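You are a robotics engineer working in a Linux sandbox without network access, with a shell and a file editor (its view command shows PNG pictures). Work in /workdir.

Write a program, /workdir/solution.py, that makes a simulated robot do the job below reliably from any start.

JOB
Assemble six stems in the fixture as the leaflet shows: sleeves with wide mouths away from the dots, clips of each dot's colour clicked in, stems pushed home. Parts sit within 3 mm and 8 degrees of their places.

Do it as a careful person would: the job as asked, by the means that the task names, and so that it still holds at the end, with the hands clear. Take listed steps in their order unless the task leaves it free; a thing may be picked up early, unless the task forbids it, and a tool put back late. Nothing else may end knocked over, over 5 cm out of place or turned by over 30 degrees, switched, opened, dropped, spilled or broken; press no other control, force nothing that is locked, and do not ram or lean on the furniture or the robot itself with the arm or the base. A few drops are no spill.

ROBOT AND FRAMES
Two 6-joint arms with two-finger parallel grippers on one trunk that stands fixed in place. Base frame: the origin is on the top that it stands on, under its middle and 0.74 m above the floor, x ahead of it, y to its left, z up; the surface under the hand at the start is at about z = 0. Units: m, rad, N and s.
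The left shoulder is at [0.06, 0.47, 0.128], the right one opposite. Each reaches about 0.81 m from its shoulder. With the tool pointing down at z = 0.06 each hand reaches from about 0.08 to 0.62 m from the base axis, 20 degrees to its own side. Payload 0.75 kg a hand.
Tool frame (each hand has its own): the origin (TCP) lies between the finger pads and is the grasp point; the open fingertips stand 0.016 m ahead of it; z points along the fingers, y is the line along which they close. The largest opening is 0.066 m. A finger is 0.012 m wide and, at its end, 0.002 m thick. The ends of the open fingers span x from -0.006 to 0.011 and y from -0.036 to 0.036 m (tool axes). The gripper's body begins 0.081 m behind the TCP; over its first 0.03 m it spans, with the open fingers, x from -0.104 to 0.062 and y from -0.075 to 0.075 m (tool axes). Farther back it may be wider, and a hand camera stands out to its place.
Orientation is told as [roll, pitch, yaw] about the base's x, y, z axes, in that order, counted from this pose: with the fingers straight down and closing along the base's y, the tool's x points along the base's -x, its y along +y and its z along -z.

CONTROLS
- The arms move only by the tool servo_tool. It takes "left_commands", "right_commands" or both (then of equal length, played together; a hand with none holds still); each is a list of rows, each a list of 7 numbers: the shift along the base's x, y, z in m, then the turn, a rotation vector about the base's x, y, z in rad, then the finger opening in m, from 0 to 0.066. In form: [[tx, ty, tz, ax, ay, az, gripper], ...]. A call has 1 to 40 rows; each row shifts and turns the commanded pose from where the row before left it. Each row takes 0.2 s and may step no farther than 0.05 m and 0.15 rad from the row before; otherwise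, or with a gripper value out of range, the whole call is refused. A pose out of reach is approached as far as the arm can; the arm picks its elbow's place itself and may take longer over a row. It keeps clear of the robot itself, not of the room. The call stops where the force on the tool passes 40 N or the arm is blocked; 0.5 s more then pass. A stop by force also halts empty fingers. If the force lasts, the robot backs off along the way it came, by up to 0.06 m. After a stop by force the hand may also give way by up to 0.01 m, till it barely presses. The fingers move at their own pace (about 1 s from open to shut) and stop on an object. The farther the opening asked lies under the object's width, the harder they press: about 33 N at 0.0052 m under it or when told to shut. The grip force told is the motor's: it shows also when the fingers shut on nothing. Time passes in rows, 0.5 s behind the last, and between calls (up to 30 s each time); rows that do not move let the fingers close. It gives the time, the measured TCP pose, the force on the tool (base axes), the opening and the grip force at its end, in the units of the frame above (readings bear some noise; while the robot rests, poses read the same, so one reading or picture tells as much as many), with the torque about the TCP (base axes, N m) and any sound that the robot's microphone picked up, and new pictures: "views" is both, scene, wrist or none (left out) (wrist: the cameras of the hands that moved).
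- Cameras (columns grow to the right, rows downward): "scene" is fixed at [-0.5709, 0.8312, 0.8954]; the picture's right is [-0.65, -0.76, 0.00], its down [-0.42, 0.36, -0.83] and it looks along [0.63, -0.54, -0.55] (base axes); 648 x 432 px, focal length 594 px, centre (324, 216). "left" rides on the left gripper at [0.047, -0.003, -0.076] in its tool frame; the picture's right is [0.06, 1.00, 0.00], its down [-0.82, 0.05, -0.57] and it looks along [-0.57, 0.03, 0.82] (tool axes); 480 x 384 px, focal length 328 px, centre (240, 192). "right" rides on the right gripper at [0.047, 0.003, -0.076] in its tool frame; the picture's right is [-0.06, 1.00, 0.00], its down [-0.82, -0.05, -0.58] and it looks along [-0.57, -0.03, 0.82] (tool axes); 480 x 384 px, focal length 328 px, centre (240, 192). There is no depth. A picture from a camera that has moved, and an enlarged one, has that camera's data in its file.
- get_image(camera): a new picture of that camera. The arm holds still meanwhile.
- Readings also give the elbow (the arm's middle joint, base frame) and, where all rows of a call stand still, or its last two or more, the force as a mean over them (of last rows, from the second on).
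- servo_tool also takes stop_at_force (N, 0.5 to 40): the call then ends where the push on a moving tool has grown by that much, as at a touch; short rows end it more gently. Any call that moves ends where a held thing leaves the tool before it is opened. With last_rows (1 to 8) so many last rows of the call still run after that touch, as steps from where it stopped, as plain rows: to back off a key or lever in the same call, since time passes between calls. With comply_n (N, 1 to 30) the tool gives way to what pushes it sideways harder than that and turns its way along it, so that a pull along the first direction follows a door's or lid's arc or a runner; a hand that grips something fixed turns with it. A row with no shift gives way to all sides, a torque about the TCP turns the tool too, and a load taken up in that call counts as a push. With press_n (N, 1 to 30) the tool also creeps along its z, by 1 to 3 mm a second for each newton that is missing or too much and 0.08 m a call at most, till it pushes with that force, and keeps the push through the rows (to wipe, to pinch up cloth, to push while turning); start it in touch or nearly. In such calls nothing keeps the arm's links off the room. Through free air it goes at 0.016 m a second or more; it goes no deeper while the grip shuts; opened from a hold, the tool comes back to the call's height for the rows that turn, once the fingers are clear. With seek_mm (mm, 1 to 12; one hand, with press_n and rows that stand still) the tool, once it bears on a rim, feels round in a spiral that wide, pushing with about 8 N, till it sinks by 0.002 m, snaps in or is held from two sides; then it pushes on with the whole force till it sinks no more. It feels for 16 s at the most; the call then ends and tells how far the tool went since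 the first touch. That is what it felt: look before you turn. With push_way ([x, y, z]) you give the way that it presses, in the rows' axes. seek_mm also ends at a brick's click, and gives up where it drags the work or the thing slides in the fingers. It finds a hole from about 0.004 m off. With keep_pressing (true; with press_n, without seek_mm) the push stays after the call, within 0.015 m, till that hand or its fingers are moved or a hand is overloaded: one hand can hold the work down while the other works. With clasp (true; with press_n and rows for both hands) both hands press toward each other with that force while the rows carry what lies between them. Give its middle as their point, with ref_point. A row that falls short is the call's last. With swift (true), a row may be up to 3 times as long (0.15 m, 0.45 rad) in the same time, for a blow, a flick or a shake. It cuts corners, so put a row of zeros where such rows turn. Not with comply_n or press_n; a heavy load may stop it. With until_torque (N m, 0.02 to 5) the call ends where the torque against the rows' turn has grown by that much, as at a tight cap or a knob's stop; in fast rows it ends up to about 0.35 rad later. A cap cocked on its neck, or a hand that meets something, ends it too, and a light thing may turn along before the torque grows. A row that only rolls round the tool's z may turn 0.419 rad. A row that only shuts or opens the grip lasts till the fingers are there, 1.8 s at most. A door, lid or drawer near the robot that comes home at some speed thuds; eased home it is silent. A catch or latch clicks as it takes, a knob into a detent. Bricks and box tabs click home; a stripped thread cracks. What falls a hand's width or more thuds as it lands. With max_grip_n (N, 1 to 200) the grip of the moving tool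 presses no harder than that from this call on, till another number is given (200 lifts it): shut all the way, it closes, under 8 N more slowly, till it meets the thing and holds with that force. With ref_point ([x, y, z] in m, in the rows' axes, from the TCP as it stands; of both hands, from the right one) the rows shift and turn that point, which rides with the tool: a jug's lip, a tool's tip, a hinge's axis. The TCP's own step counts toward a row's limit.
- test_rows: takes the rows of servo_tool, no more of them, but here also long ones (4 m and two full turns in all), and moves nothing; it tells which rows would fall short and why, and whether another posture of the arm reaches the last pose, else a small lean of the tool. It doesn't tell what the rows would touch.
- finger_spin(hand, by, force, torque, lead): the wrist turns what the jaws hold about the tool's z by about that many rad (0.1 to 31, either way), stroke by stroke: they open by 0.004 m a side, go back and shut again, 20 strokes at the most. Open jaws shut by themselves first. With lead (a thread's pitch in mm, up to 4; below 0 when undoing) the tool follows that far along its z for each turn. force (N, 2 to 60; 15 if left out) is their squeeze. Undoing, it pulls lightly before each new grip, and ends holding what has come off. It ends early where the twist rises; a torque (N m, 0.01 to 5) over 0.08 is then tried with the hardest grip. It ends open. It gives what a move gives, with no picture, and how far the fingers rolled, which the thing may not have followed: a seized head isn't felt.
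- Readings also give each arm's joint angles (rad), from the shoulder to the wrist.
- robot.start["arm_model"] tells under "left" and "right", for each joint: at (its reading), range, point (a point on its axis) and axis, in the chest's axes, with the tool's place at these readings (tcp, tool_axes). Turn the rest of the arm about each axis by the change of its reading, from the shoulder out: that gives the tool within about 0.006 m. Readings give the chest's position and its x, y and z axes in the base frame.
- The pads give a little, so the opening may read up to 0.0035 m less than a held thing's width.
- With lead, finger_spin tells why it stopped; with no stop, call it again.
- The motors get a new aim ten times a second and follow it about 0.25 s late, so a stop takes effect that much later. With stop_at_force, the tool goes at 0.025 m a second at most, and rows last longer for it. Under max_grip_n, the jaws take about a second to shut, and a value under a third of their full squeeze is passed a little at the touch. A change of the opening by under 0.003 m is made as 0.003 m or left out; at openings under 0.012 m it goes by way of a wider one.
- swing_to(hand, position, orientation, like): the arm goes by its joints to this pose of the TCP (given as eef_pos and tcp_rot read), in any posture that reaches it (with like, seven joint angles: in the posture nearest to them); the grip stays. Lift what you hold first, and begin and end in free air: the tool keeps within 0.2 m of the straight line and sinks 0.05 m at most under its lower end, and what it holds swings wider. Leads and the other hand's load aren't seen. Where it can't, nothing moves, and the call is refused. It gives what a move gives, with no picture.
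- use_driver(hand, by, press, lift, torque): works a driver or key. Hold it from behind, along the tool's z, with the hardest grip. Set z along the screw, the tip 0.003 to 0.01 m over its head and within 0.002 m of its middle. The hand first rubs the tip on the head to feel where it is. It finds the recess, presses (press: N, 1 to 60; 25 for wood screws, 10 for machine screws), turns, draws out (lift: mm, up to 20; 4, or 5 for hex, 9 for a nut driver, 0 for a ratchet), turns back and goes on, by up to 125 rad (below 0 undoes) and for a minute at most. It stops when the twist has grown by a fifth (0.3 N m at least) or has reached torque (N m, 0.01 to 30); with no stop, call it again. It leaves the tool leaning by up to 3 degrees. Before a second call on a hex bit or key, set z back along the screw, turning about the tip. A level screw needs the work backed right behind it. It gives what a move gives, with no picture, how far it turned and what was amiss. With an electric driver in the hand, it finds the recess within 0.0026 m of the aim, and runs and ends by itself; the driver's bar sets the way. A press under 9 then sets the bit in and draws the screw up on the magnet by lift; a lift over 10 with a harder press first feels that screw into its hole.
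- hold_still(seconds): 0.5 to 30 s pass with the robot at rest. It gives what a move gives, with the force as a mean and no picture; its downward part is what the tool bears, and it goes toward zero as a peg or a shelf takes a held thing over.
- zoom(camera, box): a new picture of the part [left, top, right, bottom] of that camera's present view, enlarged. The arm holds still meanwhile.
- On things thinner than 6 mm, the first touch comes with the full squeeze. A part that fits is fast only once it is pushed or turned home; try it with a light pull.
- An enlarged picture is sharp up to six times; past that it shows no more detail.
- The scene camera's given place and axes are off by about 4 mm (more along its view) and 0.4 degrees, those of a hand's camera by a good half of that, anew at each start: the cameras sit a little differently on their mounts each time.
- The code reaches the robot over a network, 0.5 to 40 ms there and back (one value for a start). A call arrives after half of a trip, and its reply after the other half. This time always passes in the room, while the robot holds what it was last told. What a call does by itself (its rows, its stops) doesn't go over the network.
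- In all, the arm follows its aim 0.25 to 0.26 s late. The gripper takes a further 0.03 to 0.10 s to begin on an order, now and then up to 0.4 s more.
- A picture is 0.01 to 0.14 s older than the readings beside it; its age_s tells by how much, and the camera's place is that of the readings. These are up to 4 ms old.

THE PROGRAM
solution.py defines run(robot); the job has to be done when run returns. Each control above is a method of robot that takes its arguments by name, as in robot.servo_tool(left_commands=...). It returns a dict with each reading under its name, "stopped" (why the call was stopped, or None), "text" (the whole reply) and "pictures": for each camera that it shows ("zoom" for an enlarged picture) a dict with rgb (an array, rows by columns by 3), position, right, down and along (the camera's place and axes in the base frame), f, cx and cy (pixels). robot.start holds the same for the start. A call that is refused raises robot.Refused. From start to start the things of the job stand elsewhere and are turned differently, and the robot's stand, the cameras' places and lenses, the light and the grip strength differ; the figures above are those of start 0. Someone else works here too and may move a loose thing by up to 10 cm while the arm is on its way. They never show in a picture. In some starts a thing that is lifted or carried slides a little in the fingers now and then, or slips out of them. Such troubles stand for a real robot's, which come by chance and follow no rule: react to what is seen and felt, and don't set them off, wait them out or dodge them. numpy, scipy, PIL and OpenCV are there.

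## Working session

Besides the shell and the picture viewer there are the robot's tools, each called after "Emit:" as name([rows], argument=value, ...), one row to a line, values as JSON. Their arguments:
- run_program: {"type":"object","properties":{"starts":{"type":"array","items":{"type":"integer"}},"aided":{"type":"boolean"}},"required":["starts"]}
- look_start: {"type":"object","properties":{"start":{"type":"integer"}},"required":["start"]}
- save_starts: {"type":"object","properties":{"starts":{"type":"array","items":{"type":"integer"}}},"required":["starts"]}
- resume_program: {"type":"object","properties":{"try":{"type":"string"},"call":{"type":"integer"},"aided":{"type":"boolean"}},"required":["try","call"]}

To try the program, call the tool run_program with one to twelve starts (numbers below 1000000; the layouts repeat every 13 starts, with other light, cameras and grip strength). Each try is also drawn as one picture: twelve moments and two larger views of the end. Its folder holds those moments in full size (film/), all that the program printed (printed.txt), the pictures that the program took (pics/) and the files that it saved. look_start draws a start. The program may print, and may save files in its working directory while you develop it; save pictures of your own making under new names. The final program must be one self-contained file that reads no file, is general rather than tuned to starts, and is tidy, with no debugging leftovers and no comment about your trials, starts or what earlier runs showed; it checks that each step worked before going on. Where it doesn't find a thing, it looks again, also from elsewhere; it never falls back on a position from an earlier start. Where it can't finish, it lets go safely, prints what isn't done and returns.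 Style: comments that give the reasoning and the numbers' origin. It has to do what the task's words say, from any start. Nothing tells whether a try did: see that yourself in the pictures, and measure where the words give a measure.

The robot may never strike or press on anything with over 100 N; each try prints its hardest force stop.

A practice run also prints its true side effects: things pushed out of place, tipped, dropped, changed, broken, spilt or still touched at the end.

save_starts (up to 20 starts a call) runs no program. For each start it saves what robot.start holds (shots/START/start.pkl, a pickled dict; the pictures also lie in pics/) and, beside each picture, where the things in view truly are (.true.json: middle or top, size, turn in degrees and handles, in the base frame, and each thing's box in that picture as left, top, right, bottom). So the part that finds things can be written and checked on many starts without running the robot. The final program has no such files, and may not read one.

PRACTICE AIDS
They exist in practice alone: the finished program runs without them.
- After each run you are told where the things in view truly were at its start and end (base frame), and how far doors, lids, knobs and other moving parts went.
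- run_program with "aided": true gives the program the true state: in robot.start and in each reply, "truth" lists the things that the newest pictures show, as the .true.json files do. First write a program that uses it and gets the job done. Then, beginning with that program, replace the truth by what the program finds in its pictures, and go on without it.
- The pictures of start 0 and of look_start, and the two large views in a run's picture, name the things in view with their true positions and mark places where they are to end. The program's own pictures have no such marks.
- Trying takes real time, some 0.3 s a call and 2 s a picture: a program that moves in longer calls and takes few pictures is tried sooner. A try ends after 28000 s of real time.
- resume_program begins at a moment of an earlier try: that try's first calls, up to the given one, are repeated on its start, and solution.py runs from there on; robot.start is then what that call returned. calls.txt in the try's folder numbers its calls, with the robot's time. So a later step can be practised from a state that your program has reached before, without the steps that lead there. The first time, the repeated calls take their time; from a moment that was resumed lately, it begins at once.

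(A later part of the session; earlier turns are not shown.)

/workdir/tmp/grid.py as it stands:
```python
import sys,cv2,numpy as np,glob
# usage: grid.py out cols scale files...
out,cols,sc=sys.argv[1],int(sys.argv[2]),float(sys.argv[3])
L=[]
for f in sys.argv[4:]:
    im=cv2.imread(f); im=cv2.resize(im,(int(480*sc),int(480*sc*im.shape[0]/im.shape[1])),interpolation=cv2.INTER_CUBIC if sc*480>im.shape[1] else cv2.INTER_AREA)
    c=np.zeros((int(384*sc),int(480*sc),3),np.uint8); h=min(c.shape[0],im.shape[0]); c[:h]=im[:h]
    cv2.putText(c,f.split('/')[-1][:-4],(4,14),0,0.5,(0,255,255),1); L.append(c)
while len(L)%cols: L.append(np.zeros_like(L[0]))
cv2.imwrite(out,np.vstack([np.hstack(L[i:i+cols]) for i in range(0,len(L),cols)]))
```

```bash
cd /workdir; cat dev/p5_plan.py
```

```text
# ----------------------------------------------------------------------------- planning

CRUISE = 90.0       # fingertips in transit: 30 mm over the filled fixture, for load and sag
OWN_SIDE = 590.0    # the table's half width; a wall or other furniture stands beyond
FAR_SIDE = 320.0    # the other arm waits beyond this

# The outside of the hand is a cross: the fingers' rail, a bracket ahead and the camera behind.
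BODY = np.array([(x, y, z) for x in (-30, 25) for y in (-75, -38, 0, 38, 75) for z in (-90, -115)]
                + [(x, y, z) for x, z in ((-108, -105), (-108, -150), (-70, -105), (58, -97)) for y in (-24, 24)]
                + [(x, y, z) for x in (-30, 30) for y in (-35, 35) for z in (-180, -235)], float)

# What tells the parts apart, and how each is taken. The size is that of its patch of colour,
# `height` that of its axis on the table, `gripped` what the fingers read on it. They take it
# at one of the `spots` along it, their lowest corner `depth` under its axis, at one of the
# `pitches`. Just to move it, any of the `spare_spots` and `rolls` will do.
Kind = namedtuple("Kind", "name shape colour length width height opening gripped depth spots ends pitches spare_spots rolls")
Grasp = namedtuple("Grasp", "cost hand spot opening")       # the hand's pose is in the part's frame

# A sleeve is taken between its lugs. It has flats every 45 degrees, which the pads line up with.
SLEEVES = Kind("sleeve", SLEEVE, "grey", 96, 20, SLEEVE_AXIS, 42, 28.1, 6.0,
               (1.6,), (0, 180), (0, -8, 8, -16, 16, -23, 23, -30, 30), (1.6, -32, 38), (0, 10, 36, 45))
# A clip is taken by its upper half, clear of the pocket's rails.
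CLIPS = {colour: Kind(colour + " clip", CLIP, colour, 16, 10, CLIP_MIDDLE, 24, 10.3, 0.5,
                      (0,), (0, 180), SLEEVES.pitches, (0,), (0, 10, 20)) for colour in ("red", "green", "blue")}
# A stem is taken behind its middle, leaning back, so that the camera sees the tip ahead.
STEMS = Kind("stem", STEM, "orange", 210, 7, STEM_AXIS, 26, 8.0, 4.0,
             (-50, -30, -12), (0,), (-12, -18, -6, -24, 0, 8, 16), (-12, -55, 35, 85), (0, 10, 20))


class Part:
    def __init__(self, kind, place, score=1.0, flat=True):
        self.kind, self.pose, self.score = kind, place, score
        self.flat = flat                    # lying level at its kind's height

    @property
    def block(self):
        half = np.array([self.kind.length / 2 + 3, 0.7 * self.kind.width, 0.65 * self.kind.width])
        return self.pose, -half, half


def fingers(opening):
    """Points on the outside of the fingers, in the hand's frame."""
    outline = ((-5, 1.8, 0), (5, 1.8, 0), (-9, 4, -12), (7, 7, -12), (10, 13, -25), (14, 21, -44), (-23, 5, -50))
    return np.array([(x, s * (opening / 2 + y), z) for x, y, z in outline for s in (-1, 1)])


def clearance(points, blocks):
    """How far each point is from the nearest of these blocks: (pose, low corner, high corner)."""
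    gaps = [np.full(len(points), np.inf)]
    for place, low, high in blocks:
        p = apply(inv(place), points)
        gaps.append(np.maximum(low - p, p - high).max(1))
    return np.min(gaps, 0)


def raised(hand, z):
    """The hand drawn back along its fingers up to this height."""
    return hand @ shift(z=max(z - hand[2, 3], 0) / hand[2, 2])


def grasp_pose(spot, end, pitch, depth, roll=0):
    """The hand in the part's frame. The fingertips are 10 mm wide, so a corner dips with
    pitch; they are set so that the slanting pads stay centred on the spot."""
    slant = np.sin(pitch * DEG)
    return (shift(spot) @ turn(x=roll * DEG) @ turn(z=end * DEG)
            @ hand_pose(-(2 + 1.5 * depth) * slant, 0, 5 * abs(slant) - depth, 0, pitch * DEG))


def makeshifts(kind):
    """Grasps that will do to move a part: anywhere along it, rolled, or shallow."""
    grasps = []
    for spot, end, pitch, roll, loss in product(kind.spare_spots, (0, 180), (0, -15, 15, -30, 28, -45),
                                                {s * roll for roll in kind.rolls for s in (-1, 1)}, (0, 0.1, 0.2, 0.3, 0.4)):
        cost = abs(spot) / 25 + abs(pitch) / 12 + abs(roll) / 6 + 20 * loss
        # Rolled, the lower finger is in the way of going deep, the more so the wider they open.
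        grasps.append(Grasp(cost, grasp_pose(spot, end, pitch, kind.depth - loss * kind.width, roll), spot,
                            kind.gripped + 8 if roll else kind.opening))
    return grasps


class Planner:
    """Chooses grasps, viewpoints and routes that the arms can reach without touching anything."""

    def __init__(self, arms):
        self.arms = arms
        # Upright cylinders in the base frame (centre, radius, top): the mast, which leans back,
        # and the arms' feet and turrets.
        self.columns = [((x, 0), radius, top) for x, radius, top in ((-10, 50, 65), (-10, 34, 135), (-25, 30, 250), (-70, 50, 2000))]
        self.columns += [(arm.pivots[0, :2], radius, top) for arm in arms for radius, top in ((100, 25), (88, 55), (75, 80), (55, 170))]
        self.room = []                      # blocks: the leaflet and the wall
        self.bench = []                     # the fixture and the clips' rack, where the fingers work
        self.loose = []                     # parts seen lying about

    def distances(self, arm, points, bench=True):
        """How far each of these points in the world is from the nearest fixed thing."""
        p, outwards = apply(inv(arm.base), points), points[:, 1] * np.sign(arm.pivots[0, 1])
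        gaps = [OWN_SIDE - outwards, FAR_SIDE + outwards, clearance(points, self.room + (self.bench if bench else []))]
        gaps += [np.maximum(np.hypot(*(p[:, :2] - centre).T) - radius, p[:, 2] - top) for centre, radius, top in self.columns]
        return np.min(gaps, 0)

    def neighbours(self, part):
        return self.bench + [other.block for other in self.loose if other is not part]

    def strain(self, arm, hand, q, load=(), working=False):
        """A cost for one pose: 0 if easy, growing near obstacles and the ends of the joints'
        ranges, infinite if unsafe. `load` holds points of a carried part in the hand's frame."""
        if q is None or q[2] < 0.5 or abs(q[5]) > 2.93:
            return np.inf
        body, tips = apply(hand, BODY), apply(hand, np.vstack([fingers(44), *load]))
        room = min(self.distances(arm, body).min(), body[:, 2].min() - 12,
                   clearance(body, [part.block for part in self.loose]).min(),
                   self.distances(arm, tips, not working).min(),
                   self.distances(arm, arm.links(q)).min() - 26)                # half a link's width
        if room < 6:
            return np.inf
        return (max(0, 25 - room) / 5 + 60 * max(0, q[0] - SWING[1] + 0.07) + 8 * max(0, 1.0 - q[2])
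                + 5 * max(0, abs(q[5]) - 2.6))

    def cost(self, arm, hands, working=True):
        """The worst strain among these poses."""
        worst = 0.0
        for hand in hands:
            worst = max(worst, self.strain(arm, hand, arm.joints_for(hand), working=working))
            if worst == np.inf:
                break
        return worst

    def easiest(self, arm, hands):
        """The first of these poses that is easy, else the least hard."""
        return min(hands, key=lambda hand: max(self.cost(arm, [hand]), 3))

    def above(self, arm, hand):
        """Where the approach to this pose begins. That is at cruising height, but lower
        where the arm would be at full stretch or would lean back against the wall."""
        heights = [z for z in (CRUISE, 72, 55) if z > hand[2, 3] + 28] or [max(hand[2, 3], CRUISE)]
        costs = [self.cost(arm, [raised(hand, z)], False) + (CRUISE - z) / 12 for z in heights]
        return raised(hand, heights[np.argmin(costs)])

    def approach(self, arm, hand):
        """The cost of coming down to this pose."""
        if self.cost(arm, [hand]) == np.inf:
            return np.inf
        over = self.above(arm, hand)
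        return self.cost(arm, [hand, over]) + (CRUISE - over[2, 3]) / 12

    def holds(self, arm, kind, places):
        """The square grasps with which this arm can hold a part at all these places, each with
        what it costs more than the best."""
        grasps = []
        for spot, end, pitch in product(kind.spots, kind.ends, kind.pitches):
            hand = grasp_pose(spot, end, pitch, kind.depth)
            cost = (abs(pitch - kind.pitches[0]) + abs(spot - kind.spots[0])) / 8
            grasps.append(Grasp(cost + self.cost(arm, [place @ hand for place in places]), hand, spot, kind.opening))
        least = min(grasp.cost for grasp in grasps)
        return [grasp._replace(cost=grasp.cost - least) for grasp in grasps if grasp.cost < np.inf]

    def grasp(self, arm, part, grasps):
        """The best of these grasps for a part as it lies; its cost is infinite if none will do."""
        best = Grasp(np.inf, None, None, None)
        for grasp in sorted(grasps, key=lambda grasp: grasp.cost):
            if grasp.cost >= best.cost:
                break
            hand = part.pose @ grasp.hand
            tips = apply(hand, fingers(grasp.opening))
            if not part.flat or (tips[:, 2].min() > 0.3 and clearance(tips, self.neighbours(part)).min() > 2):
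                best = min(best, grasp._replace(cost=grasp.cost + self.approach(arm, hand)), key=lambda grasp: grasp.cost)
        return best

    def handy_spot(self, arm, part, hand, holds):
        """The nearest free place to which this arm can move the part, held like this, and from
        where one of the `holds` (by arm) can take it with ease. None if there is none."""
        kind = part.kind
        outline = list(product(np.linspace(-0.55, 0.55, 12) * kind.length, (-kind.width, 0, kind.width), [0]))
        moves = product(range(-400, 401, 35), range(-400, 401, 35), range(-150, 181, 30))
        for x, y, yaw in sorted(moves, key=lambda move: np.hypot(move[0], move[1]) + abs(move[2])):
            spot = shift(x, y) @ level(part.pose, kind.height) @ turn(z=yaw * DEG)
            points = apply(spot, outline)
            if (self.distances(arm, points).min() > 15 and clearance(points, self.neighbours(part)).min() > 15
                    and apply(inv(arm.base), points)[:, 0].min() > 0 and self.approach(arm, spot @ hand) < 5
                    and any(self.grasp(other, Part(kind, spot), grasps).cost < 3 for other, grasps in holds.items())):
                return spot
        return None

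    def viewpoint(self, arm, point, distance, yaws=range(0, 360, 30)):
        """A hand pose from which the camera looks at this point, as steeply as may be, or None."""
        best = (np.inf, None)
        for pitch in (15, 0, -15):
            for yaw in yaws:
                hand = hand_pose(0, 0, 0, yaw * DEG, pitch * DEG)
                hand = shift(*(point - apply(hand @ arm.mount, (0, 0, distance)))) @ hand
                q = arm.joints_for(hand)
                cost = self.strain(arm, hand, q)
                if cost < np.inf:
                    best = min(best, (cost + (15 - pitch) / 10 + norm(q - arm.q) / 2, hand), key=lambda item: item[0])
        return best[1]

    def route(self, arm, goal):
        """Hand poses that lead to a goal in free air: up if need be, then straight across if
        that is free, else by way of one pose in the open in front of the arm's base."""
        load = []
        if arm.load:
            kind = arm.load.kind
            ends = product(np.linspace(-0.53, 0.53, 7) * kind.length, (-0.7 * kind.width, 0.7 * kind.width), [-0.6 * kind.width])
            load = [apply(arm.held, list(ends))]
        start = arm.hand
        if start[2, 3] < 50 or self.strain(arm, start, arm.q, load) == np.inf:
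            start = self.above(arm, start)

        def free(a, b):
            return all(q is not None and (self.strain(arm, hand, q, load) < np.inf or norm(gap(hand, goal)[:3]) < 1)
                       for hand, q in arm.along(a, b))

        if free(start, goal):
            return [start, goal]
        inward = -np.sign(arm.pivots[0, 1])
        vias = [arm.base @ shift(*arm.pivots[0, :2]) @ turn(z=inward * swing * DEG) @ hand_pose(radius, 0, z, yaw * DEG)
                for swing, radius, z, yaw in product((15, 35, 55, 70), (260, 340, 420), (CRUISE, 180), range(-150, 151, 50))]
        vias.sort(key=lambda via: sum(norm(d[:3]) + 60 * norm(d[3:]) for d in (gap(start, via), gap(via, goal))))
        for via in vias:
            if self.strain(arm, via, arm.joints_for(via), load) < np.inf and free(start, via) and free(via, goal):
                return [start, via, goal]
        raise Mishap(f"the {arm.side} arm finds no free way")
```

```bash
cd /workdir; cat dev/p6_job.py
```

```text
# ----------------------------------------------------------------------------- the job

UP = np.array([0, 0, 1.0])
EXACT = np.zeros(6)
HOME = 32.7         # a stem's middle along its sleeve when its collar meets the wide mouth
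BORE_PLAY = 2.5     # the bore is this much wider than the stem all round, so the stem lies low
CLIP_SEAT = 12.2    # a clip's middle over the sleeve's axis once it has clicked in,
CLIP_PROUD = 3.5    # and how much higher it lies on the catches before that


def seat_of(bay):
    """A sleeve's place: its narrow end, and with it the clip's roller, towards the dot."""
    return shift(bay_x(bay), 0, SEAT) @ turn(z=-90 * DEG)


def near(seen, wanted, limits):
    return seen is not None and (np.abs(twist(inv(wanted) @ seen)) < limits).all()


def pinched(held, x):
    """Where a part ends up in the hand's frame once the pads have closed on it at x."""
    along = held[:3, 0] * (1, 0, 1) / norm(held[[0, 2], 0])
    square = np.array([0, np.sign(held[1, 1]), 0])
    square = pose(np.c_[along, square, np.cross(along, square)], apply(held, (x, 0, 0)) * (1, 0, 1)) @ shift(-x)
    return square @ turn(x=np.round(rotvec(inv(square) @ held)[0] / (45 * DEG)) * 45 * DEG)


class Job:
    def __init__(self, robot):
        self.arms = [Arm(robot, "right"), Arm(robot, "left")]
        self.plan = Planner(self.arms)
        self.busy = None                    # the one arm that is not parked
        self.dots = [None] * 6
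        self.built = {}                     # (bay, shape): pose of each part in the fixture
        self.searches = 0

    # ---- getting about

    def park(self, arm):
        arm.opening = 66.0
        self.move(arm, arm.base @ hand_pose(400, np.sign(arm.pivots[0, 1]) * 430, 200))

    def move(self, arm, goal):
        """Up, across and down."""
        for hand in self.plan.route(arm, goal):
            error = gap(arm.hand, hand)
            if norm(error[:3]) > 8 or norm(error[3:]) > 3 * DEG:
                arm.go(hand)

    def travel(self, arm, goal):
        if self.busy not in (None, arm):
            self.park(self.busy)
        self.busy = arm
        self.move(arm, goal)

    def view(self, arm, point, distance, **options):
        """A picture of this point, or None if this arm can't get one."""
        hand = self.plan.viewpoint(arm, np.array(point, float), distance, **options)
        if hand is None:
            return None
        arm.opening = 66.0
        self.travel(arm, hand)
        return arm.picture()

    def blockers(self, arm, but=None):
        """All that may hide a part of the fixture, or of the part (bay, shape) in it."""
        things = [(key[1], place) for key, place in self.built.items() if key != but]
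        if but:
            things = [(shape, place) for shape, place in things if abs(place[0, 3] - bay_x(but[0])) < 1.5 * PITCH]
            things.append((FIXTURE, np.eye(4)))
        return things + ([(arm.load.kind.shape, arm.hand @ arm.held)] if arm.load else [])

    def see_fixture(self, arm, picture):
        return arm.locate(picture, FIXTURE, [np.eye(4)], EXACT, self.blockers(arm)) is not None

    def see_built(self, arm, picture, key, guesses, loose):
        """Where a part in the fixture is now; it is remembered if found."""
        place = arm.locate(picture, key[1], guesses, loose, self.blockers(arm, key))
        if place is not None:
            self.built[key] = place
        return place

    # ---- finding things

    def spots(self, arm):
        """Points that, seen from 380 mm, cover this arm's half of the table."""
        side = np.sign(arm.pivots[0, 1])
        return [apply(arm.base, (x, side * y, 0))
                for x, y in ((310, 200), (530, 260), (530, 440), (290, 420), (70, 250), (110, 70))]

    def find_fixture(self):
        """Make the fixture the world's origin. Both arms have to reach it, so begin between them."""
        for arm in self.arms:
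            for point in [(330, 0, 0)] + self.spots(arm):
                picture = self.view(arm, point, 380)
                for patch in picture.patches(arm.camera, "grey", 295, 165, PLATE)[:3] if picture else []:
                    best = max((arm.sight(picture, FIXTURE, level(patch, 0) @ turn(z=end), spread(10, 10, 0, 0, 0, 3))
                                for end in (0, np.pi)), key=lambda s: s.merit)
                    # The bays are all alike, so a fit that is one bay off looks nearly as good.
                    best = max((arm.sight(picture, FIXTURE, level(best.pose) @ shift(x), spread(5, 5, 0, 0, 0, 1))
                                for x in (-PITCH, 0, PITCH)), key=lambda s: s.merit)
                    if best.score > 0.5:
                        return arm, level(best.pose)
        raise Mishap("the fixture is nowhere to be seen")

    def calibrate(self, arm):
        """Show the filter the fixture from several sides, and read the dots meanwhile."""
        facing, seen = -np.sign(arm.pivots[0, 1]), 0
        for x, distance, yaw in ((0, 330, 90), (-40, 250, 30), (40, 210, 75), (-80, 220, -15)):
            picture = self.view(arm, (x, -facing * 30, BEAM), distance, yaws=facing * (yaw + np.array([0, 15])))
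            if picture and self.see_fixture(arm, picture):
                seen += 1
                self.read_dots(arm, picture)
        if seen < 2:
            raise Mishap(f"the {arm.side} camera does not make out the fixture")

    def read_dots(self, arm, picture):
        disc = np.array([(x, y, 0) for x in (-4, 0, 4) for y in (-4, 0, 4)])
        for bay in range(6):
            points = apply(inv(arm.camera), disc + (bay_x(bay), DOT_Y, PLATE))
            for colour in CLIPS:
                if picture.share(colour, points) > 0.85:
                    self.dots[bay] = colour

    def find_leaflet(self, arm):
        """It stands right behind the fixture, and the wall 40 mm behind its top. Until it is
        found, all of that strip counts as taken."""
        picture = self.view(arm, (230, 0, 60), 480, yaws=(-30, -15, 0, 15, 30))
        place = picture and arm.locate(picture, LEAFLET, [shift(175)], spread(8, 25, 0.5, 0.2, 0.5, 3))
        if place is not None:
            self.plan.room[0] = (place @ turn(y=30 * DEG), (0, -210, 0), (60, 210, 304))

    def scan(self, arm, picture, kinds):
        """Add the parts of these kinds that lie about in this picture to the list."""
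        plan, eye = self.plan, arm.camera[:3, 3]
        for kind in kinds:
            for patch in picture.patches(arm.camera, kind.colour, kind.length, kind.width, kind.height)[:8]:
                racked = shift(*(eye - patch[:3, 3]) * RACK / (eye[2] - patch[2, 3])) @ patch
                ring = apply(inv(arm.camera) @ racked, [(15 * np.cos(a), 15 * np.sin(a), -3) for a in np.arange(16) * np.pi / 8])
                if kind.shape is CLIP and picture.share("wood", ring) > 0.5:
                    patch = racked
                if min(plan.distances(arm, patch[None, :3, 3], False), clearance(level(patch, 5)[None, :3, 3], plan.bench[:1])) < 0:
                    continue
                loose = spread(2 + kind.length / 30, 3, 0.3, 0.5, 0.3, 1 + 200 / kind.length)
                best = max((arm.sight(picture, kind.shape, patch @ turn(z=end), loose) for end in (0, np.pi)),
                           key=lambda s: s.merit)
                found = Part(kind, level(best.pose, patch[2, 3]), best.score * best.whole)
                same = [part for part in plan.loose if part.kind is kind and
                        (np.abs(apply(inv(part.pose), found.pose[:3, 3])[:2]) < (kind.length * 0.7 + 8, 20)).all()]
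                if best.score > 0.45 and best.whole > 0.6 and all(part.score < found.score for part in same):
                    plan.loose = [part for part in plan.loose if part not in same] + [found]

    def survey(self, arm):
        for point in self.spots(arm):
            picture = self.view(arm, point, 380)
            if picture:
                self.scan(arm, picture, [SLEEVES, STEMS, *CLIPS.values()])

    def search(self, kind):
        """Look the table over again until a part of this kind turns up, each time from
        other viewpoints."""
        self.searches += 1
        offset, distance = ((0, 340), (70, 270), (-70, 270))[self.searches % 3]
        for arm in sorted(self.arms, key=lambda arm: arm is not self.busy):
            for point in self.spots(arm):
                picture = self.view(arm, point + (offset, offset / 2, 0), distance)
                if picture:
                    self.scan(arm, picture, [kind])
                if any(part.kind is kind for part in self.plan.loose):
                    return

    def prepare(self):
        for arm in self.arms:
            self.park(arm)
        for arm in self.arms:
            if not (arm.find_mount() or self.view(arm, self.spots(arm)[0], 300) and arm.find_mount()):
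                raise Mishap(f"the {arm.side} camera does not make out its fingers")
        first, fixture = self.find_fixture()
        self.plan.bench = [(np.eye(4), (-150, -100, -20), (150, 68, PLATE)), (np.eye(4), (-141, -58, 0), (141, 58, 62))]
        self.plan.room = [(shift(165) @ turn(y=30 * DEG), (0, -260, 0), (60, 260, 304)),
                          (shift(365), (0, -2000, 0), (500, 2000, 2000))]
        for arm in self.arms:
            arm.anchor(inv(fixture), spread(25, 25, 0, 0, 0, 4) if arm is first else spread(4, 4, 0, 0, 0, 1))
        for arm in sorted(self.arms, key=lambda arm: arm is not first):
            arm.base = first.base
            self.calibrate(arm)
            if arm is first:
                self.find_leaflet(arm)
            self.survey(arm)
        # The rack reaches 25 mm to each side of every clip on it.
        self.plan.bench += [(level(part.pose, 0), (-22, -26, -20), (22, 26, RACK - 0.5))
                            for part in self.plan.loose if part.pose[2, 3] > RACK]
        if None in self.dots:
            raise Mishap("the colours of the dots can't be read")

    # ---- taking a part

    def choose(self, kind, holds):
        """A part of this kind, the arm for it, the grasp, and whether that is one of the holds
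        or only good for moving the part. First come those that lie in or next to the fixture,
        where stems will stick out, then the awkward ones, since near bays leave more choice."""
        plan, options = self.plan, []
        for part in [part for part in plan.loose if part.kind is kind]:
            grasp, arm = min(((plan.grasp(arm, part, holds[arm]), arm) for arm in self.arms), key=lambda pair: pair[0].cost)
            urgency = 100 * (not part.flat) + 30 * (abs(part.pose[0, 3]) < 170 and abs(part.pose[1, 3]) < 170)
            options.append((urgency + (grasp.cost if grasp.cost < 8 else -1), part, arm, grasp))
        for _, part, arm, grasp in sorted(options, key=lambda option: -option[0]):
            if grasp.cost < 8:
                return part, arm, grasp, True
            grasp, arm = min(((plan.grasp(arm, part, makeshifts(kind)), arm) for arm in self.arms), key=lambda pair: pair[0].cost)
            if grasp.cost < np.inf:
                return part, arm, grasp, False
            plan.loose.remove(part)
        return None

    def pick(self, part, arm, grasp):
        """One try at taking a part. It is looked at twice on the way down, as it may have been moved."""
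        kind, planned, arm.opening = part.kind, part.pose, 66.0
        self.travel(arm, self.plan.above(arm, planned @ grasp.hand))
        for loose, ends in (((7, 7, 4), (0, np.pi)), ((2, 2, 2), (0,))):
            loose = spread(*loose[:2], *((0.3, 0.5, 0.3) if part.flat else (2, 6, 3)), loose[2])
            place = arm.locate(arm.picture(), kind.shape, [part.pose @ turn(z=end) for end in ends], loose)
            if place is None:
                self.plan.loose.remove(part)
                picture = self.view(arm, part.pose[:3, 3], 300)
                return picture and self.scan(arm, picture, [kind])
            part.pose = level(place) if part.flat else place
            if not near(place, planned, spread(15, 15, 15, 15, 15, 8)) or self.plan.cost(arm, [part.pose @ grasp.hand]) == np.inf:
                return None         # to be planned anew
            if len(ends) > 1:
                arm.go(part.pose @ grasp.hand @ shift(z=-30))
        self.close_on(arm, part, grasp)

    def close_on(self, arm, part, grasp):
        kind, hand = part.kind, part.pose @ grasp.hand
        arm.opening = grasp.opening
        arm.go(hand @ shift(z=-16), 8)
        arm.go(hand @ shift(z=-9), 8)
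        arm.settle(hand @ shift(z=-9), (1.5, 3))
        if kind is STEMS and part.flat:
            # A thin rod's picture tells little about its height, so feel for the table.
            arm.feel(hand[:3, 2], 20)
            part.pose = shift(z=apply(arm.hand, fingers(grasp.opening))[:, 2].min() - 0.3) @ level(part.pose, kind.height)
        else:
            arm.go(hand, 8)
            arm.settle(hand, (1.5, 1.2), 2)
        arm.grip(0)
        if abs(arm.width - kind.gripped) > (1.5 if grasp.opening == kind.opening and grasp.spot in kind.spots else 4):
            arm.grip(grasp.opening)
            raise Mishap(f"the fingers did not close on the {kind.name}")
        self.plan.loose.remove(part)
        arm.load, arm.held, arm.gripped = part, pinched(inv(arm.hand) @ part.pose, grasp.spot), arm.width
        arm.go(shift(z=16) @ arm.hand, 15)
        arm.go(self.plan.above(arm, arm.hand), 25)

    def put_down(self, arm, holds):
        """Lay the load where it can be taken squarely."""
        part, hand = arm.load, inv(arm.held)
        spot = self.plan.handy_spot(arm, part, hand, holds)
        if spot is None:
            raise Mishap(f"there is no room to put the {part.kind.name} down")
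        self.travel(arm, self.plan.above(arm, spot @ hand))
        self.check_grip(arm)
        arm.go(shift(z=10) @ spot @ hand, 25)
        arm.feel(-UP, 22)
        self.plan.loose.append(Part(part.kind, spot))
        self.let_go(arm, 30)

    def fetch(self, kind, places):
        """The arm that holds a part of this kind ready for these places; it fetches one unless it still does."""
        holds = {arm: self.plan.holds(arm, kind, places) for arm in self.arms}
        for _ in range(10):
            if self.busy.load:
                return self.busy
            choice = self.choose(kind, holds)
            if choice is None:
                self.search(kind)
                continue
            part, arm, grasp, square = choice
            self.pick(part, arm, grasp)
            if arm.load and not square:
                self.put_down(arm, holds)
        raise Mishap(f"no {kind.name} can be taken")

    def check_grip(self, arm):
        if arm.width < min(arm.gripped, arm.load.kind.gripped) - 4:
            raise Mishap(f"the {arm.load.kind.name} has slipped out")

    def see_load(self, arm, picture, loose):
        self.check_grip(arm)
        held = arm.locate_held(picture, arm.load.kind.shape, arm.held, loose)
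        if held is None:
            raise Mishap(f"the {arm.load.kind.name} can't be made out between the fingers")
        arm.held = held

    def bring(self, arm, place, bay, height):
        """Carry the load over its place and take bearings from a row of the bay's posts."""
        self.check_grip(arm)
        hand = shift(z=height) @ place @ inv(arm.held)
        hands = [arm.aimed(hand, np.array([bay_x(bay), y, POSTS])) for y in (-48, 48)]
        self.travel(arm, self.plan.easiest(arm, sorted(hands, key=lambda other: norm(gap(hand, other))) + [hand]))
        picture = arm.picture()
        self.see_load(arm, picture, spread(2, 0.7, 2, 3, 4, 1.5))
        if not self.see_fixture(arm, picture):
            raise Mishap("the fixture can't be made out")
        return picture

    def let_go(self, arm, rise):
        arm.grip(arm.load.kind.opening)
        arm.load = None
        arm.go(arm.hand @ shift(z=-rise), 15)

    def look_at(self, arm, point, z):
        """Open wide, rise to this height and take a picture of the point."""
        arm.opening = 66.0
        hand = raised(arm.hand, z)
        arm.go(self.plan.easiest(arm, [arm.aimed(hand, point), hand, shift(*(arm.base[:3, 1] * np.sign(arm.pivots[0, 1]) * 40)) @ hand]))
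        picture = arm.picture()
        self.see_fixture(arm, picture)
        return picture

    # ---- the three steps

    def fit_sleeve(self, bay):
        seat = seat_of(bay)
        arm = self.fetch(SLEEVES, [seat, shift(z=28) @ seat])
        self.bring(arm, seat, bay, 50)
        hand = seat @ inv(arm.held)
        arm.go(shift(z=26) @ hand, 25)
        # The cradle leaves 0.7 mm at the ends, less than the arm's scatter, so it may take a
        # few tries. The wide end meets its posts first, so begin by favouring it.
        for along in (0.3, 1.0, -0.5, 0.3, 1.6, -1.2):
            hand = seat @ shift(along) @ inv(arm.held)
            arm.go(shift(z=16) @ hand, 8)
            arm.settle(shift(z=16) @ hand, (1.0, 4), 2)
            for z in (8, -1.5):
                arm.sink(shift(z=z) @ hand)
            if arm.hand[2, 3] - hand[2, 3] < 2.2:
                break
        else:
            raise Mishap("the sleeve is caught on the posts")
        self.let_go(arm, 30)
        picture = self.look_at(arm, seat[:3, 3] + 20 * arm.hand[:3, 0] * (1, 1, 0), CRUISE)
        self.check_sleeve(arm, picture, bay)

    def check_sleeve(self, arm, picture, bay):
        seat = seat_of(bay)
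        place = self.see_built(arm, picture, (bay, SLEEVE), [seat], spread(1.5, 1.5, 1.5, 8, 2, 2))
        if not near(place, seat, spread(2, 2, 2.5, 6, 2.5, 2.5)):
            self.built.pop((bay, SLEEVE), None)
            self.plan.loose.append(Part(SLEEVES, seat if place is None else place, flat=False))
            raise Mishap("the sleeve does not sit in its cradle")

    def fit_clip(self, bay):
        kind, key, pocket = CLIPS[self.dots[bay]], (bay, SLEEVE), shift(POCKET, 0, CLIP_SEAT + CLIP_PROUD)
        arm = self.fetch(kind, [shift(z=z) @ self.built[key] @ pocket for z in (0, 20)])
        picture = self.bring(arm, self.built[key] @ pocket, bay, 32)
        self.see_built(arm, picture, key, [self.built[key]], spread(0.7, 0.7, 0.3, 1.5, 0.3, 0.5))
        for z in (15, 8):
            arm.go(shift(z=z) @ self.built[key] @ pocket @ inv(arm.held), 15)
        picture = arm.picture()
        self.see_load(arm, picture, spread(0.7, 0.3, 0.5, 1, 2, 1))
        self.see_built(arm, picture, key, [self.built[key]], spread(0.5, 0.5, 0.3, 1, 0.3, 0.3))
        # The pocket leaves 1 mm all round.
        hand = self.built[key] @ pocket @ inv(arm.held)
        arm.sink(shift(z=4) @ hand)
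        arm.settle(shift(z=3) @ hand, (0.8, 2.5))
        arm.sounds = ""
        arm.sink(shift(z=-1.5) @ hand)
        self.let_go(arm, 14)
        picture = arm.picture()
        self.see_built(arm, picture, key, [self.built[key]], spread(0.7, 0.7, 0.3, 2, 0.3, 0.5))
        place = self.built[key] @ pocket
        clip = arm.locate(picture, CLIP, [place], spread(1, 1, 1, 4, 4, 4))
        if not near(clip, place, spread(2, 2, 4.5, 9, 9, 9)):
            self.plan.loose.append(Part(kind, place if clip is None else clip, flat=False))
            raise Mishap("the clip does not lie in its pocket")
        if "snap" not in arm.sounds and not self.press(arm, clip):
            self.plan.loose.append(Part(kind, clip, flat=False))
            raise Mishap("the clip has not clicked in")
        self.built[bay, CLIP] = place @ shift(z=-CLIP_PROUD)

    def press(self, arm, clip):
        """Press on the clip with the shut fingertips, 4 N more at a time, until it clicks. In
        the grip it would only slide."""
        hand = arm.hand
        corner = max(((x, 0, 0) for x in (-5, 5)), key=lambda c: -apply(hand, c)[2])
        corner = np.array(corner) * min(1, abs(hand[2, 0]) / 0.1)
        hand = shift(*(apply(clip, (0, 0, CLIP_MIDDLE)) - apply(hand, corner))) @ hand
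        arm.grip(0)
        arm.go(shift(z=5) @ hand, 8)
        arm.settle(shift(z=4) @ hand, (1.2, 2.5), 2)
        arm.sink(shift(z=-1) @ hand)
        for _ in range(7):
            if "snap" not in arm.sounds:
                arm.lean(-4 * UP)
        arm.go(shift(z=25) @ arm.hand, 15)
        return "snap" in arm.sounds

    def fit_stem(self, bay):
        key = (bay, SLEEVE)

        def stem_at(tip):
            # Aim 1 mm high: a sleeve that is lifted falls back, one that is pressed is levered out.
            return level(self.built[key]) @ shift(tip - 108, 0, 1)

        arm = self.fetch(STEMS, [shift(z=20) @ stem_at(70), stem_at(-90)])
        # The fingers stop 15 mm short of the sleeve's mouth.
        last = min(85, -66 + 108 - inv(arm.held)[0, 3])
        picture = self.bring(arm, stem_at(last), bay, 50)
        self.see_built(arm, picture, key, [self.built[key]], spread(0.7, 0.7, 0.3, 1.5, 0.3, 0.5))
        arm.go(shift(z=30) @ stem_at(-95) @ inv(arm.held))
        for tip in (-80, -68):
            arm.go(stem_at(tip) @ inv(arm.held), 15)
        picture = arm.picture()
        self.see_load(arm, picture, spread(1, 0.5, 0.7, 1, 1, 0.7))
        self.see_built(arm, picture, key, [self.built[key]], spread(0.5, 0.5, 0.3, 1, 0.3, 0.3))
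        # Only ever forwards: a joint that turns back makes the hand swerve.
        for tip in np.r_[-60, np.linspace(-53, last, 10)]:
            arm.go(stem_at(tip) @ inv(arm.held), 8)
            if (inv(stem_at(tip)) @ arm.hand @ arm.held)[0, 3] < -5:
                raise Mishap("the stem is stuck")
        self.let_go(arm, 18)
        self.push_home(arm, bay)

    def push_home(self, arm, bay):
        """Push the head with the fingers' front edges, which leaves the stem free to follow the bore."""
        axis = level(self.built[bay, SLEEVE])

        def hand_at(x, z=-BORE_PLAY - 2):
            return axis @ hand_pose(x, 0, z, 0, -20 * DEG)

        arm.opening = 6.0
        arm.go(hand_at(-170, 14))
        for x in (-158, -145, -128, -111, -97, -88):
            arm.go(hand_at(x), 8)
        forwards = axis[:3, 0]
        arm.feel(forwards, 18)
        arm.lean(10 * forwards)
        arm.go(hand_at(-100, 4), 10)
        arm.go(hand_at(-100, 25), 15)
        picture = self.look_at(arm, apply(axis, (-55, 0, 0)), CRUISE)
        self.check_stem(arm, picture, bay)
        self.plan.bench.append((self.built[bay, STEM], (-108, -9, -40), (108, 9, 7)))

    def check_stem(self, arm, picture, bay):
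        self.built[bay, STEM] = self.built[bay, SLEEVE] @ shift(HOME, 0, -BORE_PLAY)
        self.check_sleeve(arm, picture, bay)
        home = level(self.built[bay, SLEEVE]) @ shift(HOME, 0, -BORE_PLAY)
        place = self.see_built(arm, picture, (bay, STEM), [home], spread(4, 1, 0.3, 8, 0.2, 1))
        if not near(place, home, spread(2, 2.5, 2.5, 7, 4, 4)):
            raise Mishap("the stem is not home")

    # ---- the whole

    def recover(self):
        arm = self.busy
        if arm.load and abs(arm.width - arm.gripped) > 4:
            arm.load = None
        arm.go(self.plan.above(arm, arm.hand), 20)

    def attempt(self, step, bay):
        for _ in range(4):
            try:
                return step(bay)
            except Mishap as mishap:
                print(f"Bay {bay + 1}: {mishap}.")
                self.recover()
        raise Mishap(f"bay {bay + 1} can't be finished")

    def run(self):
        """The leaflet's order: the nearest bay whole, then five sleeves, five clips, five stems."""
        self.prepare()
        steps = (self.fit_sleeve, self.fit_clip, self.fit_stem)
        for step, bay in [(step, 0) for step in steps] + [(step, bay) for step in steps for bay in range(1, 6)]:
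            self.attempt(step, bay)
        self.park(self.busy)


def run(robot):
    try:
        Job(robot).run()
    except Mishap as mishap:
        print(f"Not done: {mishap}.")
```

```bash
cd /workdir; cat dev/hooks.py; cat tmp/ov.sh; cat dev/x9.py; ls runs/027_start7 runs/027_start7/ck
```

```text
# ============================== development hooks
import pickle, time, sys, os
np.set_printoptions(suppress=True, linewidth=220, precision=2)
_log = open('log.txt', 'a', buffering=1)
_raw = open('raw.pkl', 'ab')
DBG = dict(calls=0, pics=0, clock=0, truth=None, save=True)
def log(*a): print(f"[{DBG['calls']} {DBG['clock']:.0f}s]", *a, file=_log)
def fmt(T):
    e = Rotation.from_matrix(T[:3, :3]).as_euler('xyz') / DEG
    return f"({T[0,3]:.1f},{T[1,3]:.1f},{T[2,3]:.1f}|{e[0]:.1f},{e[1]:.1f},{e[2]:.1f})"
def fmh(T): return fmt(T @ pose(DOWN))
class Spy:
    def __init__(s, r): pickle.dump({a: b for a, b in r.start.items() if a != 'pictures'}, open('start.pkl', 'wb')); s.r = r; s.start = r.start; s.Refused = r.Refused
    def __getattr__(s, n):
        f = getattr(s.r, n)
        def g(**k):
            DBG['calls'] += 1; r = f(**k); DBG['clock'] = r.get('clock', DBG['clock'])
            if r.get('truth'): DBG['truth'] = r['truth']
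            if n == 'servo_tool':
                pickle.dump((DBG['calls'], k, {a: b for a, b in r.items() if a not in ('pictures', 'truth', 'text')}), _raw); _raw.flush()
                h = 'left' if 'left_commands' in k else 'right'; rows = np.array(k[h + '_commands'])
                ex = {a: b for a, b in r.items() if not (a.startswith(('left_', 'right_', 'chest', 'stops so', 'stopped in')) or a.endswith('z of') or a in ('clock', 'text', 'pictures', 'truth', 'arm_model') or b is None)}
                more = [l for l in r['text'].split('\n') if l and not l.startswith(('left', 'right', 'chest', 'clock', 'truth', 'heard', 'stop'))]
                if more: ex['text'] = more
                log(' ', h[0], len(rows), (rows[:, :3].sum(0) * 1000).round(1), f"g{rows[-1,6]*1000:.0f}", {a: b for a, b in k.items() if 'commands' not in a and a != 'views'} or '', '->', (np.array(r[h + '_eef_pos']) * 1000).round(1), 'F', r[h + '_force'], f"w{r[h+'_gripper_width']*1000:.1f}", ex or '')
            return r
        return g
_pinit = Picture.__init__
def _pi(s, data):
    _pinit(s, data); DBG['pics'] += 1; s.n = DBG['calls']; s.data = data; s.over = None
Picture.__init__ = _pi
_minit = Match.__init__
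NAMES = {id(FIXTURE): 'fix', id(SLEEVE): 'sleeve', id(STEM): 'stem', id(CLIP): 'clip', id(LEAFLET): 'leaf'}
def _mi(s, picture, shape, guess, cov, blockers=()):
    t = time.time(); _minit(s, picture, shape, guess, cov, blockers); name = NAMES.get(id(shape), 'other')
    d = twist(inv(guess) @ s.pose); d[3:] /= DEG
    log(f"   match {name} pic{picture.n} score {s.score:.2f} n {s.seen} d {d.round(1)} wh {s.whole:.2f} m {s.merit:.0f} {time.time()-t:.2f}s")
    if DBG['save']:
        if picture.over is None:
            picture.over = cv2.resize(cv2.convertScaleAbs(picture.rgb, alpha=1.35), None, fx=2, fy=2, interpolation=cv2.INTER_CUBIC); picture.ms = []
        px = s._view(s.pose)[0]
        for u in ((px[picture.shows(px)] + .5) * 2 - .5).round().astype(int): picture.over[u[1]:u[1] + 2, u[0]:u[0] + 2] = dict(fix=(0, 255, 255), sleeve=(255, 255, 0)).get(name, (255, 255, 255))
        os.makedirs('o', exist_ok=True); cv2.imwrite(f'o/{picture.n}.jpg', picture.over[..., ::-1])
        picture.ms.append(dict(name=name, guess=guess, cov=cov, pose=s.pose, score=s.score, blockers=[(NAMES.get(id(a)), b) for a, b in blockers]))
        pickle.dump(dict(data={k: v for k, v in picture.data.items() if k != 'rgb'}, png=cv2.imencode('.png', picture.rgb)[1], free=np.packbits(picture.free), ms=picture.ms, arm=getattr(picture, 'arm', None)), open(f'o/{picture.n}.pkl', 'wb'))
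Match.__init__ = _mi
_apic = Arm.picture
def _ap(s, *a, **k):
    p = _apic(s, *a, **k); p.arm = dict(side=s.side, hand=s.hand, mount=s.mount, q=s.q, width=s.width); return p
Arm.picture = _ap
def snap(arm, name, box=None):
    r = arm.robot.get_image(camera=arm.side) if box is None else arm.robot.zoom(camera=arm.side, box=box)
    cv2.imwrite(name + '.png', list(r['pictures'].values())[0]['rgb'][..., ::-1])
def truth(kind): return [t for t in DBG['truth'] if kind in t['name']]
def brief(kind): return [(t['centre'], t['yaw'], t['tilt'], t['foot_top_z']) for t in truth(kind) if t['centre'][2] > 0.028]
def tpose(t): return shift(*np.array(t['centre']) * 1000) @ turn(z=t['yaw'] * DEG)
GLOB = dict(FIXTURE=FIXTURE, SLEEVE=SLEEVE, STEM=STEM, CLIP=CLIP, SLEEVES=SLEEVES, STEMS=STEMS, **{'c' + k: v for k, v in CLIPS.items()})
CLS = dict(Job=Job, Arm=Arm, Planner=Planner, Part=Part, Grasp=Grasp)
def _flat(o, seen):
    for k, v in GLOB.items():
        if o is v: return ('#g', k)
    if isinstance(o, Spy): return ('#r',)
    if isinstance(o, Grasp): return ('#t', [_flat(v, seen) for v in o])
    if type(o).__name__ in CLS:
        if id(o) in seen: return ('#ref', id(o))
        seen.add(id(o)); return ('#o', type(o).__name__, id(o), {k: _flat(v, seen) for k, v in o.__dict__.items()})
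    if isinstance(o, dict): return ('#d', [(_flat(k, seen), _flat(v, seen)) for k, v in o.items()])
    if isinstance(o, (list, tuple)): return ('#l' if isinstance(o, list) else '#u', [_flat(v, seen) for v in o])
    return ('#v', o)
def _unflat(f, robot, seen):
    u = lambda x: _unflat(x, robot, seen); t = f[0]
    if t == '#g': return GLOB[f[1]]
    if t == '#r': return robot
    if t == '#t': return Grasp(*map(u, f[1]))
    if t == '#ref': return seen[f[1]]
    if t == '#o':
        o = seen[f[2]] = CLS[f[1]].__new__(CLS[f[1]]); o.__dict__.update({k: u(v) for k, v in f[3].items()}); return o
    if t == '#d': return {u(k): u(v) for k, v in f[1]}
    if t == '#l': return [u(v) for v in f[1]]
    if t == '#u': return tuple(u(v) for v in f[1])
    return f[1]
def save_job(job, name):
    os.makedirs('ck', exist_ok=True); pickle.dump((_flat(job, set()), DBG['calls']), open(f'ck/{name}.pkl', 'wb')); log('CHECKPOINT', name, DBG['calls'])
def load_job(robot, f):
    d, DBG['calls'] = pickle.load(open(f, 'rb')); old = _unflat(d, robot, {})
    job = Job(robot); fresh = job.arms; job.__dict__.update(old.__dict__)
    for a, b in zip(job.arms, fresh):
        a.__dict__.update({k: v for k, v in b.__dict__.items() if k not in a.__dict__}); a._note(robot.start)
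    return job
def wrap(cls, name, before=None, after=None):
    f = getattr(cls, name)
    def g(*a, **k):
        if before: before(*a, **k)
        r = f(*a, **k)
        if after: after(r, *a, **k)
        return r
    setattr(cls, name, g)
T0 = time.time()
def _loc(r, a, p, shape, guesses, *b, **k):
    log('  located', NAMES.get(id(shape)), 'NONE' if r is None else fmt(r), 'hand', fmh(a.hand))
wrap(Arm, 'locate', after=_loc)
wrap(Arm, 'locate_held', after=lambda r, a, p, shape, guess, *b, **k: log('  held', fmt(pose(DOWN) @ guess), '->', 'NONE' if r is None else fmt(pose(DOWN) @ r)))
wrap(Arm, 'go', after=lambda r, a, h, *b, **k: log('  go', fmh(h), 'off', gap(h, a.hand)[:3].round(1)))
wrap(Arm, 'lean', after=lambda r, a, e: log('  lean', e.round(0), fmh(a.hand)))
wrap(Arm, 'feel', after=lambda r, a, *b, **k: log('  felt', r, fmh(a.hand)))
wrap(Job, 'scan', after=lambda r, j, *b: log(' known', [(p.kind.name, p.pose[:2, 3].round().astype(int).tolist(), int(heading(p.pose) / DEG), round(float(p.score), 2)) for p in j.plan.loose]))
wrap(Job, 'prepare', after=lambda r, j: log('PREPARED', j.dots, len(j.plan.loose), fmt(inv(j.arms[0].base)), fmt(inv(j.arms[1].base)), [(p.kind.name[:2], *p.pose[:3, 3].round().astype(int).tolist(), round(float(p.score), 2)) for p in j.plan.loose]))
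wrap(Job, 'choose', after=lambda r, j, *b: log(' CHOSE', r and (r[0].kind.name, fmt(r[0].pose), r[1].side, round(float(r[2].cost), 1), fmh(r[2].hand), 'square' if r[3] else 'SHUNT')))
def _att(j, step, bay, *b):
    save_job(j, f'{step.__name__}{bay}'); log('STEP', step.__name__, bay, f'real {time.time()-T0:.0f}s')
wrap(Job, 'attempt', before=_att)
_merr = Mishap.__init__
def _mm(s, *a): _merr(s, *a); log('MISHAP', *a); DBG['mishap'] = True
Mishap.__init__ = _mm
def allthings(robot):
    r = robot.get_image(camera='scene'); cv2.imwrite(f"scene{DBG['calls']}.jpg", r['pictures']['scene']['rgb'][..., ::-1])
    return [(t['name'].split()[-2][:3] + t['name'].split()[-1][:3], [int(round(v * 1000)) for v in t['centre']], t['yaw'], t['tilt']) for t in r.get('truth') or []]
def _rec(j, *b):
    if DBG['truth']: log('TRUTH', allthings(j.busy.robot))
wrap(Job, 'recover', before=_rec)
wrap(Job, 'run', after=lambda r, j: DBG['truth'] and log('FINAL', allthings(j.busy.robot)))
def _chk(r, j, a, p, bay):
    if DBG['truth']: log('  TRUE', [(t['name'].split()[-1], [int(round(v * 1000)) for v in t['centre']], t['yaw'], t['tilt']) for t in DBG['truth'] if t['centre'][2] > 0.028 and abs(t['centre'][0] * 1000 - apply(inv(a.base), (bay_x(bay), 0, 0))[0]) < 24])
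wrap(Job, 'check_sleeve', after=_chk)
_run = run
def run(robot):
    try: main(Spy(robot))
    finally: log('END', f'real {time.time()-T0:.0f}s')
main = _run
#!/bin/bash
# usage: ov.sh run cols scale n1 n2 ...
r=$(ls -d /workdir/runs/$1_*); c=$2; s=$3; shift 3
python3 /workdir/tmp/grid.py /workdir/tmp/a.png $c $s $(for n in "$@"; do if [ -f $r/o/$n.jpg ]; then echo $r/o/$n.jpg; else echo $r/$n.png; fi; done)
def main(robot):
    job = load_job(robot, '/workdir/runs/022_start7/ck/fit_sleeve1.pkl'); arm = job.arms[1]
    axis = level(job.built[0, SLEEVE]); f = axis[:3, 0]
    def st(tag):
        arm.picture(); log(tag, brief('stem'), brief('sleeve')[:1], arm.sounds, arm.force.round(1), fmh(arm.hand))
    H = lambda x, z: axis @ hand_pose(x, 0, z, 0, -8 * DEG)
    arm.opening = 28; arm.go(H(-68, 20)); arm.settle(H(-68, 8), (1, 2)); arm.settle(H(-68, -6.5), (1, 1)); st('before'); arm.grip(0); log('width', arm.width); st('gripped')
    arm.go(shift(z=2.5) @ arm.hand, 3); st('lifted'); snap(arm, 'a')
    for i in range(6):
        arm.lean(5 * f); st(f'push {5*i+5}')
    snap(arm, 'b'); arm.lean(-30 * f); st('released'); arm.lean(-4 * f); st('pull4'); arm.lean(-4 * f); st('pull8')
runs/027_start7:
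calls.txt
ck
film
film.png
log.txt
o
pics
printed.txt
raw.pkl
scene128.jpg
scene166.jpg
solution.py
start.pkl

runs/027_start7/ck:
fit_clip0.pkl
fit_sleeve0.pkl
fit_stem0.pkl
```

```bash
cd /workdir; grep -E "STEP|MISHAP|CHOSE|TRUE|FINAL|PREPARED" runs/027_start7/log.txt | cut -c1-220
```

```text
[49 99s] PREPARED ['red', 'blue', 'green', 'blue', 'green', 'red'] 19 (318.3,-4.4,0.8|-0.0,0.0,-1.0) (314.2,2.9,0.5|-0.0,-0.0,-0.4) [('sl', 116, -167, 12, 0.52), ('re', -109, -244, 20, 0.74), ('gr', -120, -357, 20, 0.72)
[49 99s] STEP fit_sleeve 0 real 104s
[49 99s]  CHOSE ('sleeve', '(115.8,-167.0,12.5|0.0,0.0,-63.3)', 'right', 0.0, '(1.6,0.0,-6.0|0.0,0.0,180.0)', 'square')
[72 132s]   TRUE [('sleeve', [195, 3, 43], -90.0, 0)]
[72 132s] STEP fit_clip 0 real 121s
[72 132s]  CHOSE ('red clip', '(-103.8,-208.2,20.0|0.0,0.0,81.4)', 'right', 1.1, '(0.0,0.0,-0.5|0.0,0.0,180.0)', 'square')
[74 139s]  CHOSE ('red clip', '(-108.7,-244.0,20.0|0.0,0.0,-92.8)', 'right', 0.0, '(0.0,0.0,-0.5|0.0,0.0,180.0)', 'square')
[101 168s] STEP fit_stem 0 real 139s
[101 168s]  CHOSE ('stem', '(-169.4,185.9,5.5|0.0,0.0,-97.1)', 'left', 1.7, '(-50.0,0.0,-4.0|0.0,0.0,0.0)', 'square')
[127 199s] MISHAP the stem is stuck
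[165 237s] MISHAP the sleeve does not sit in its cradle
```

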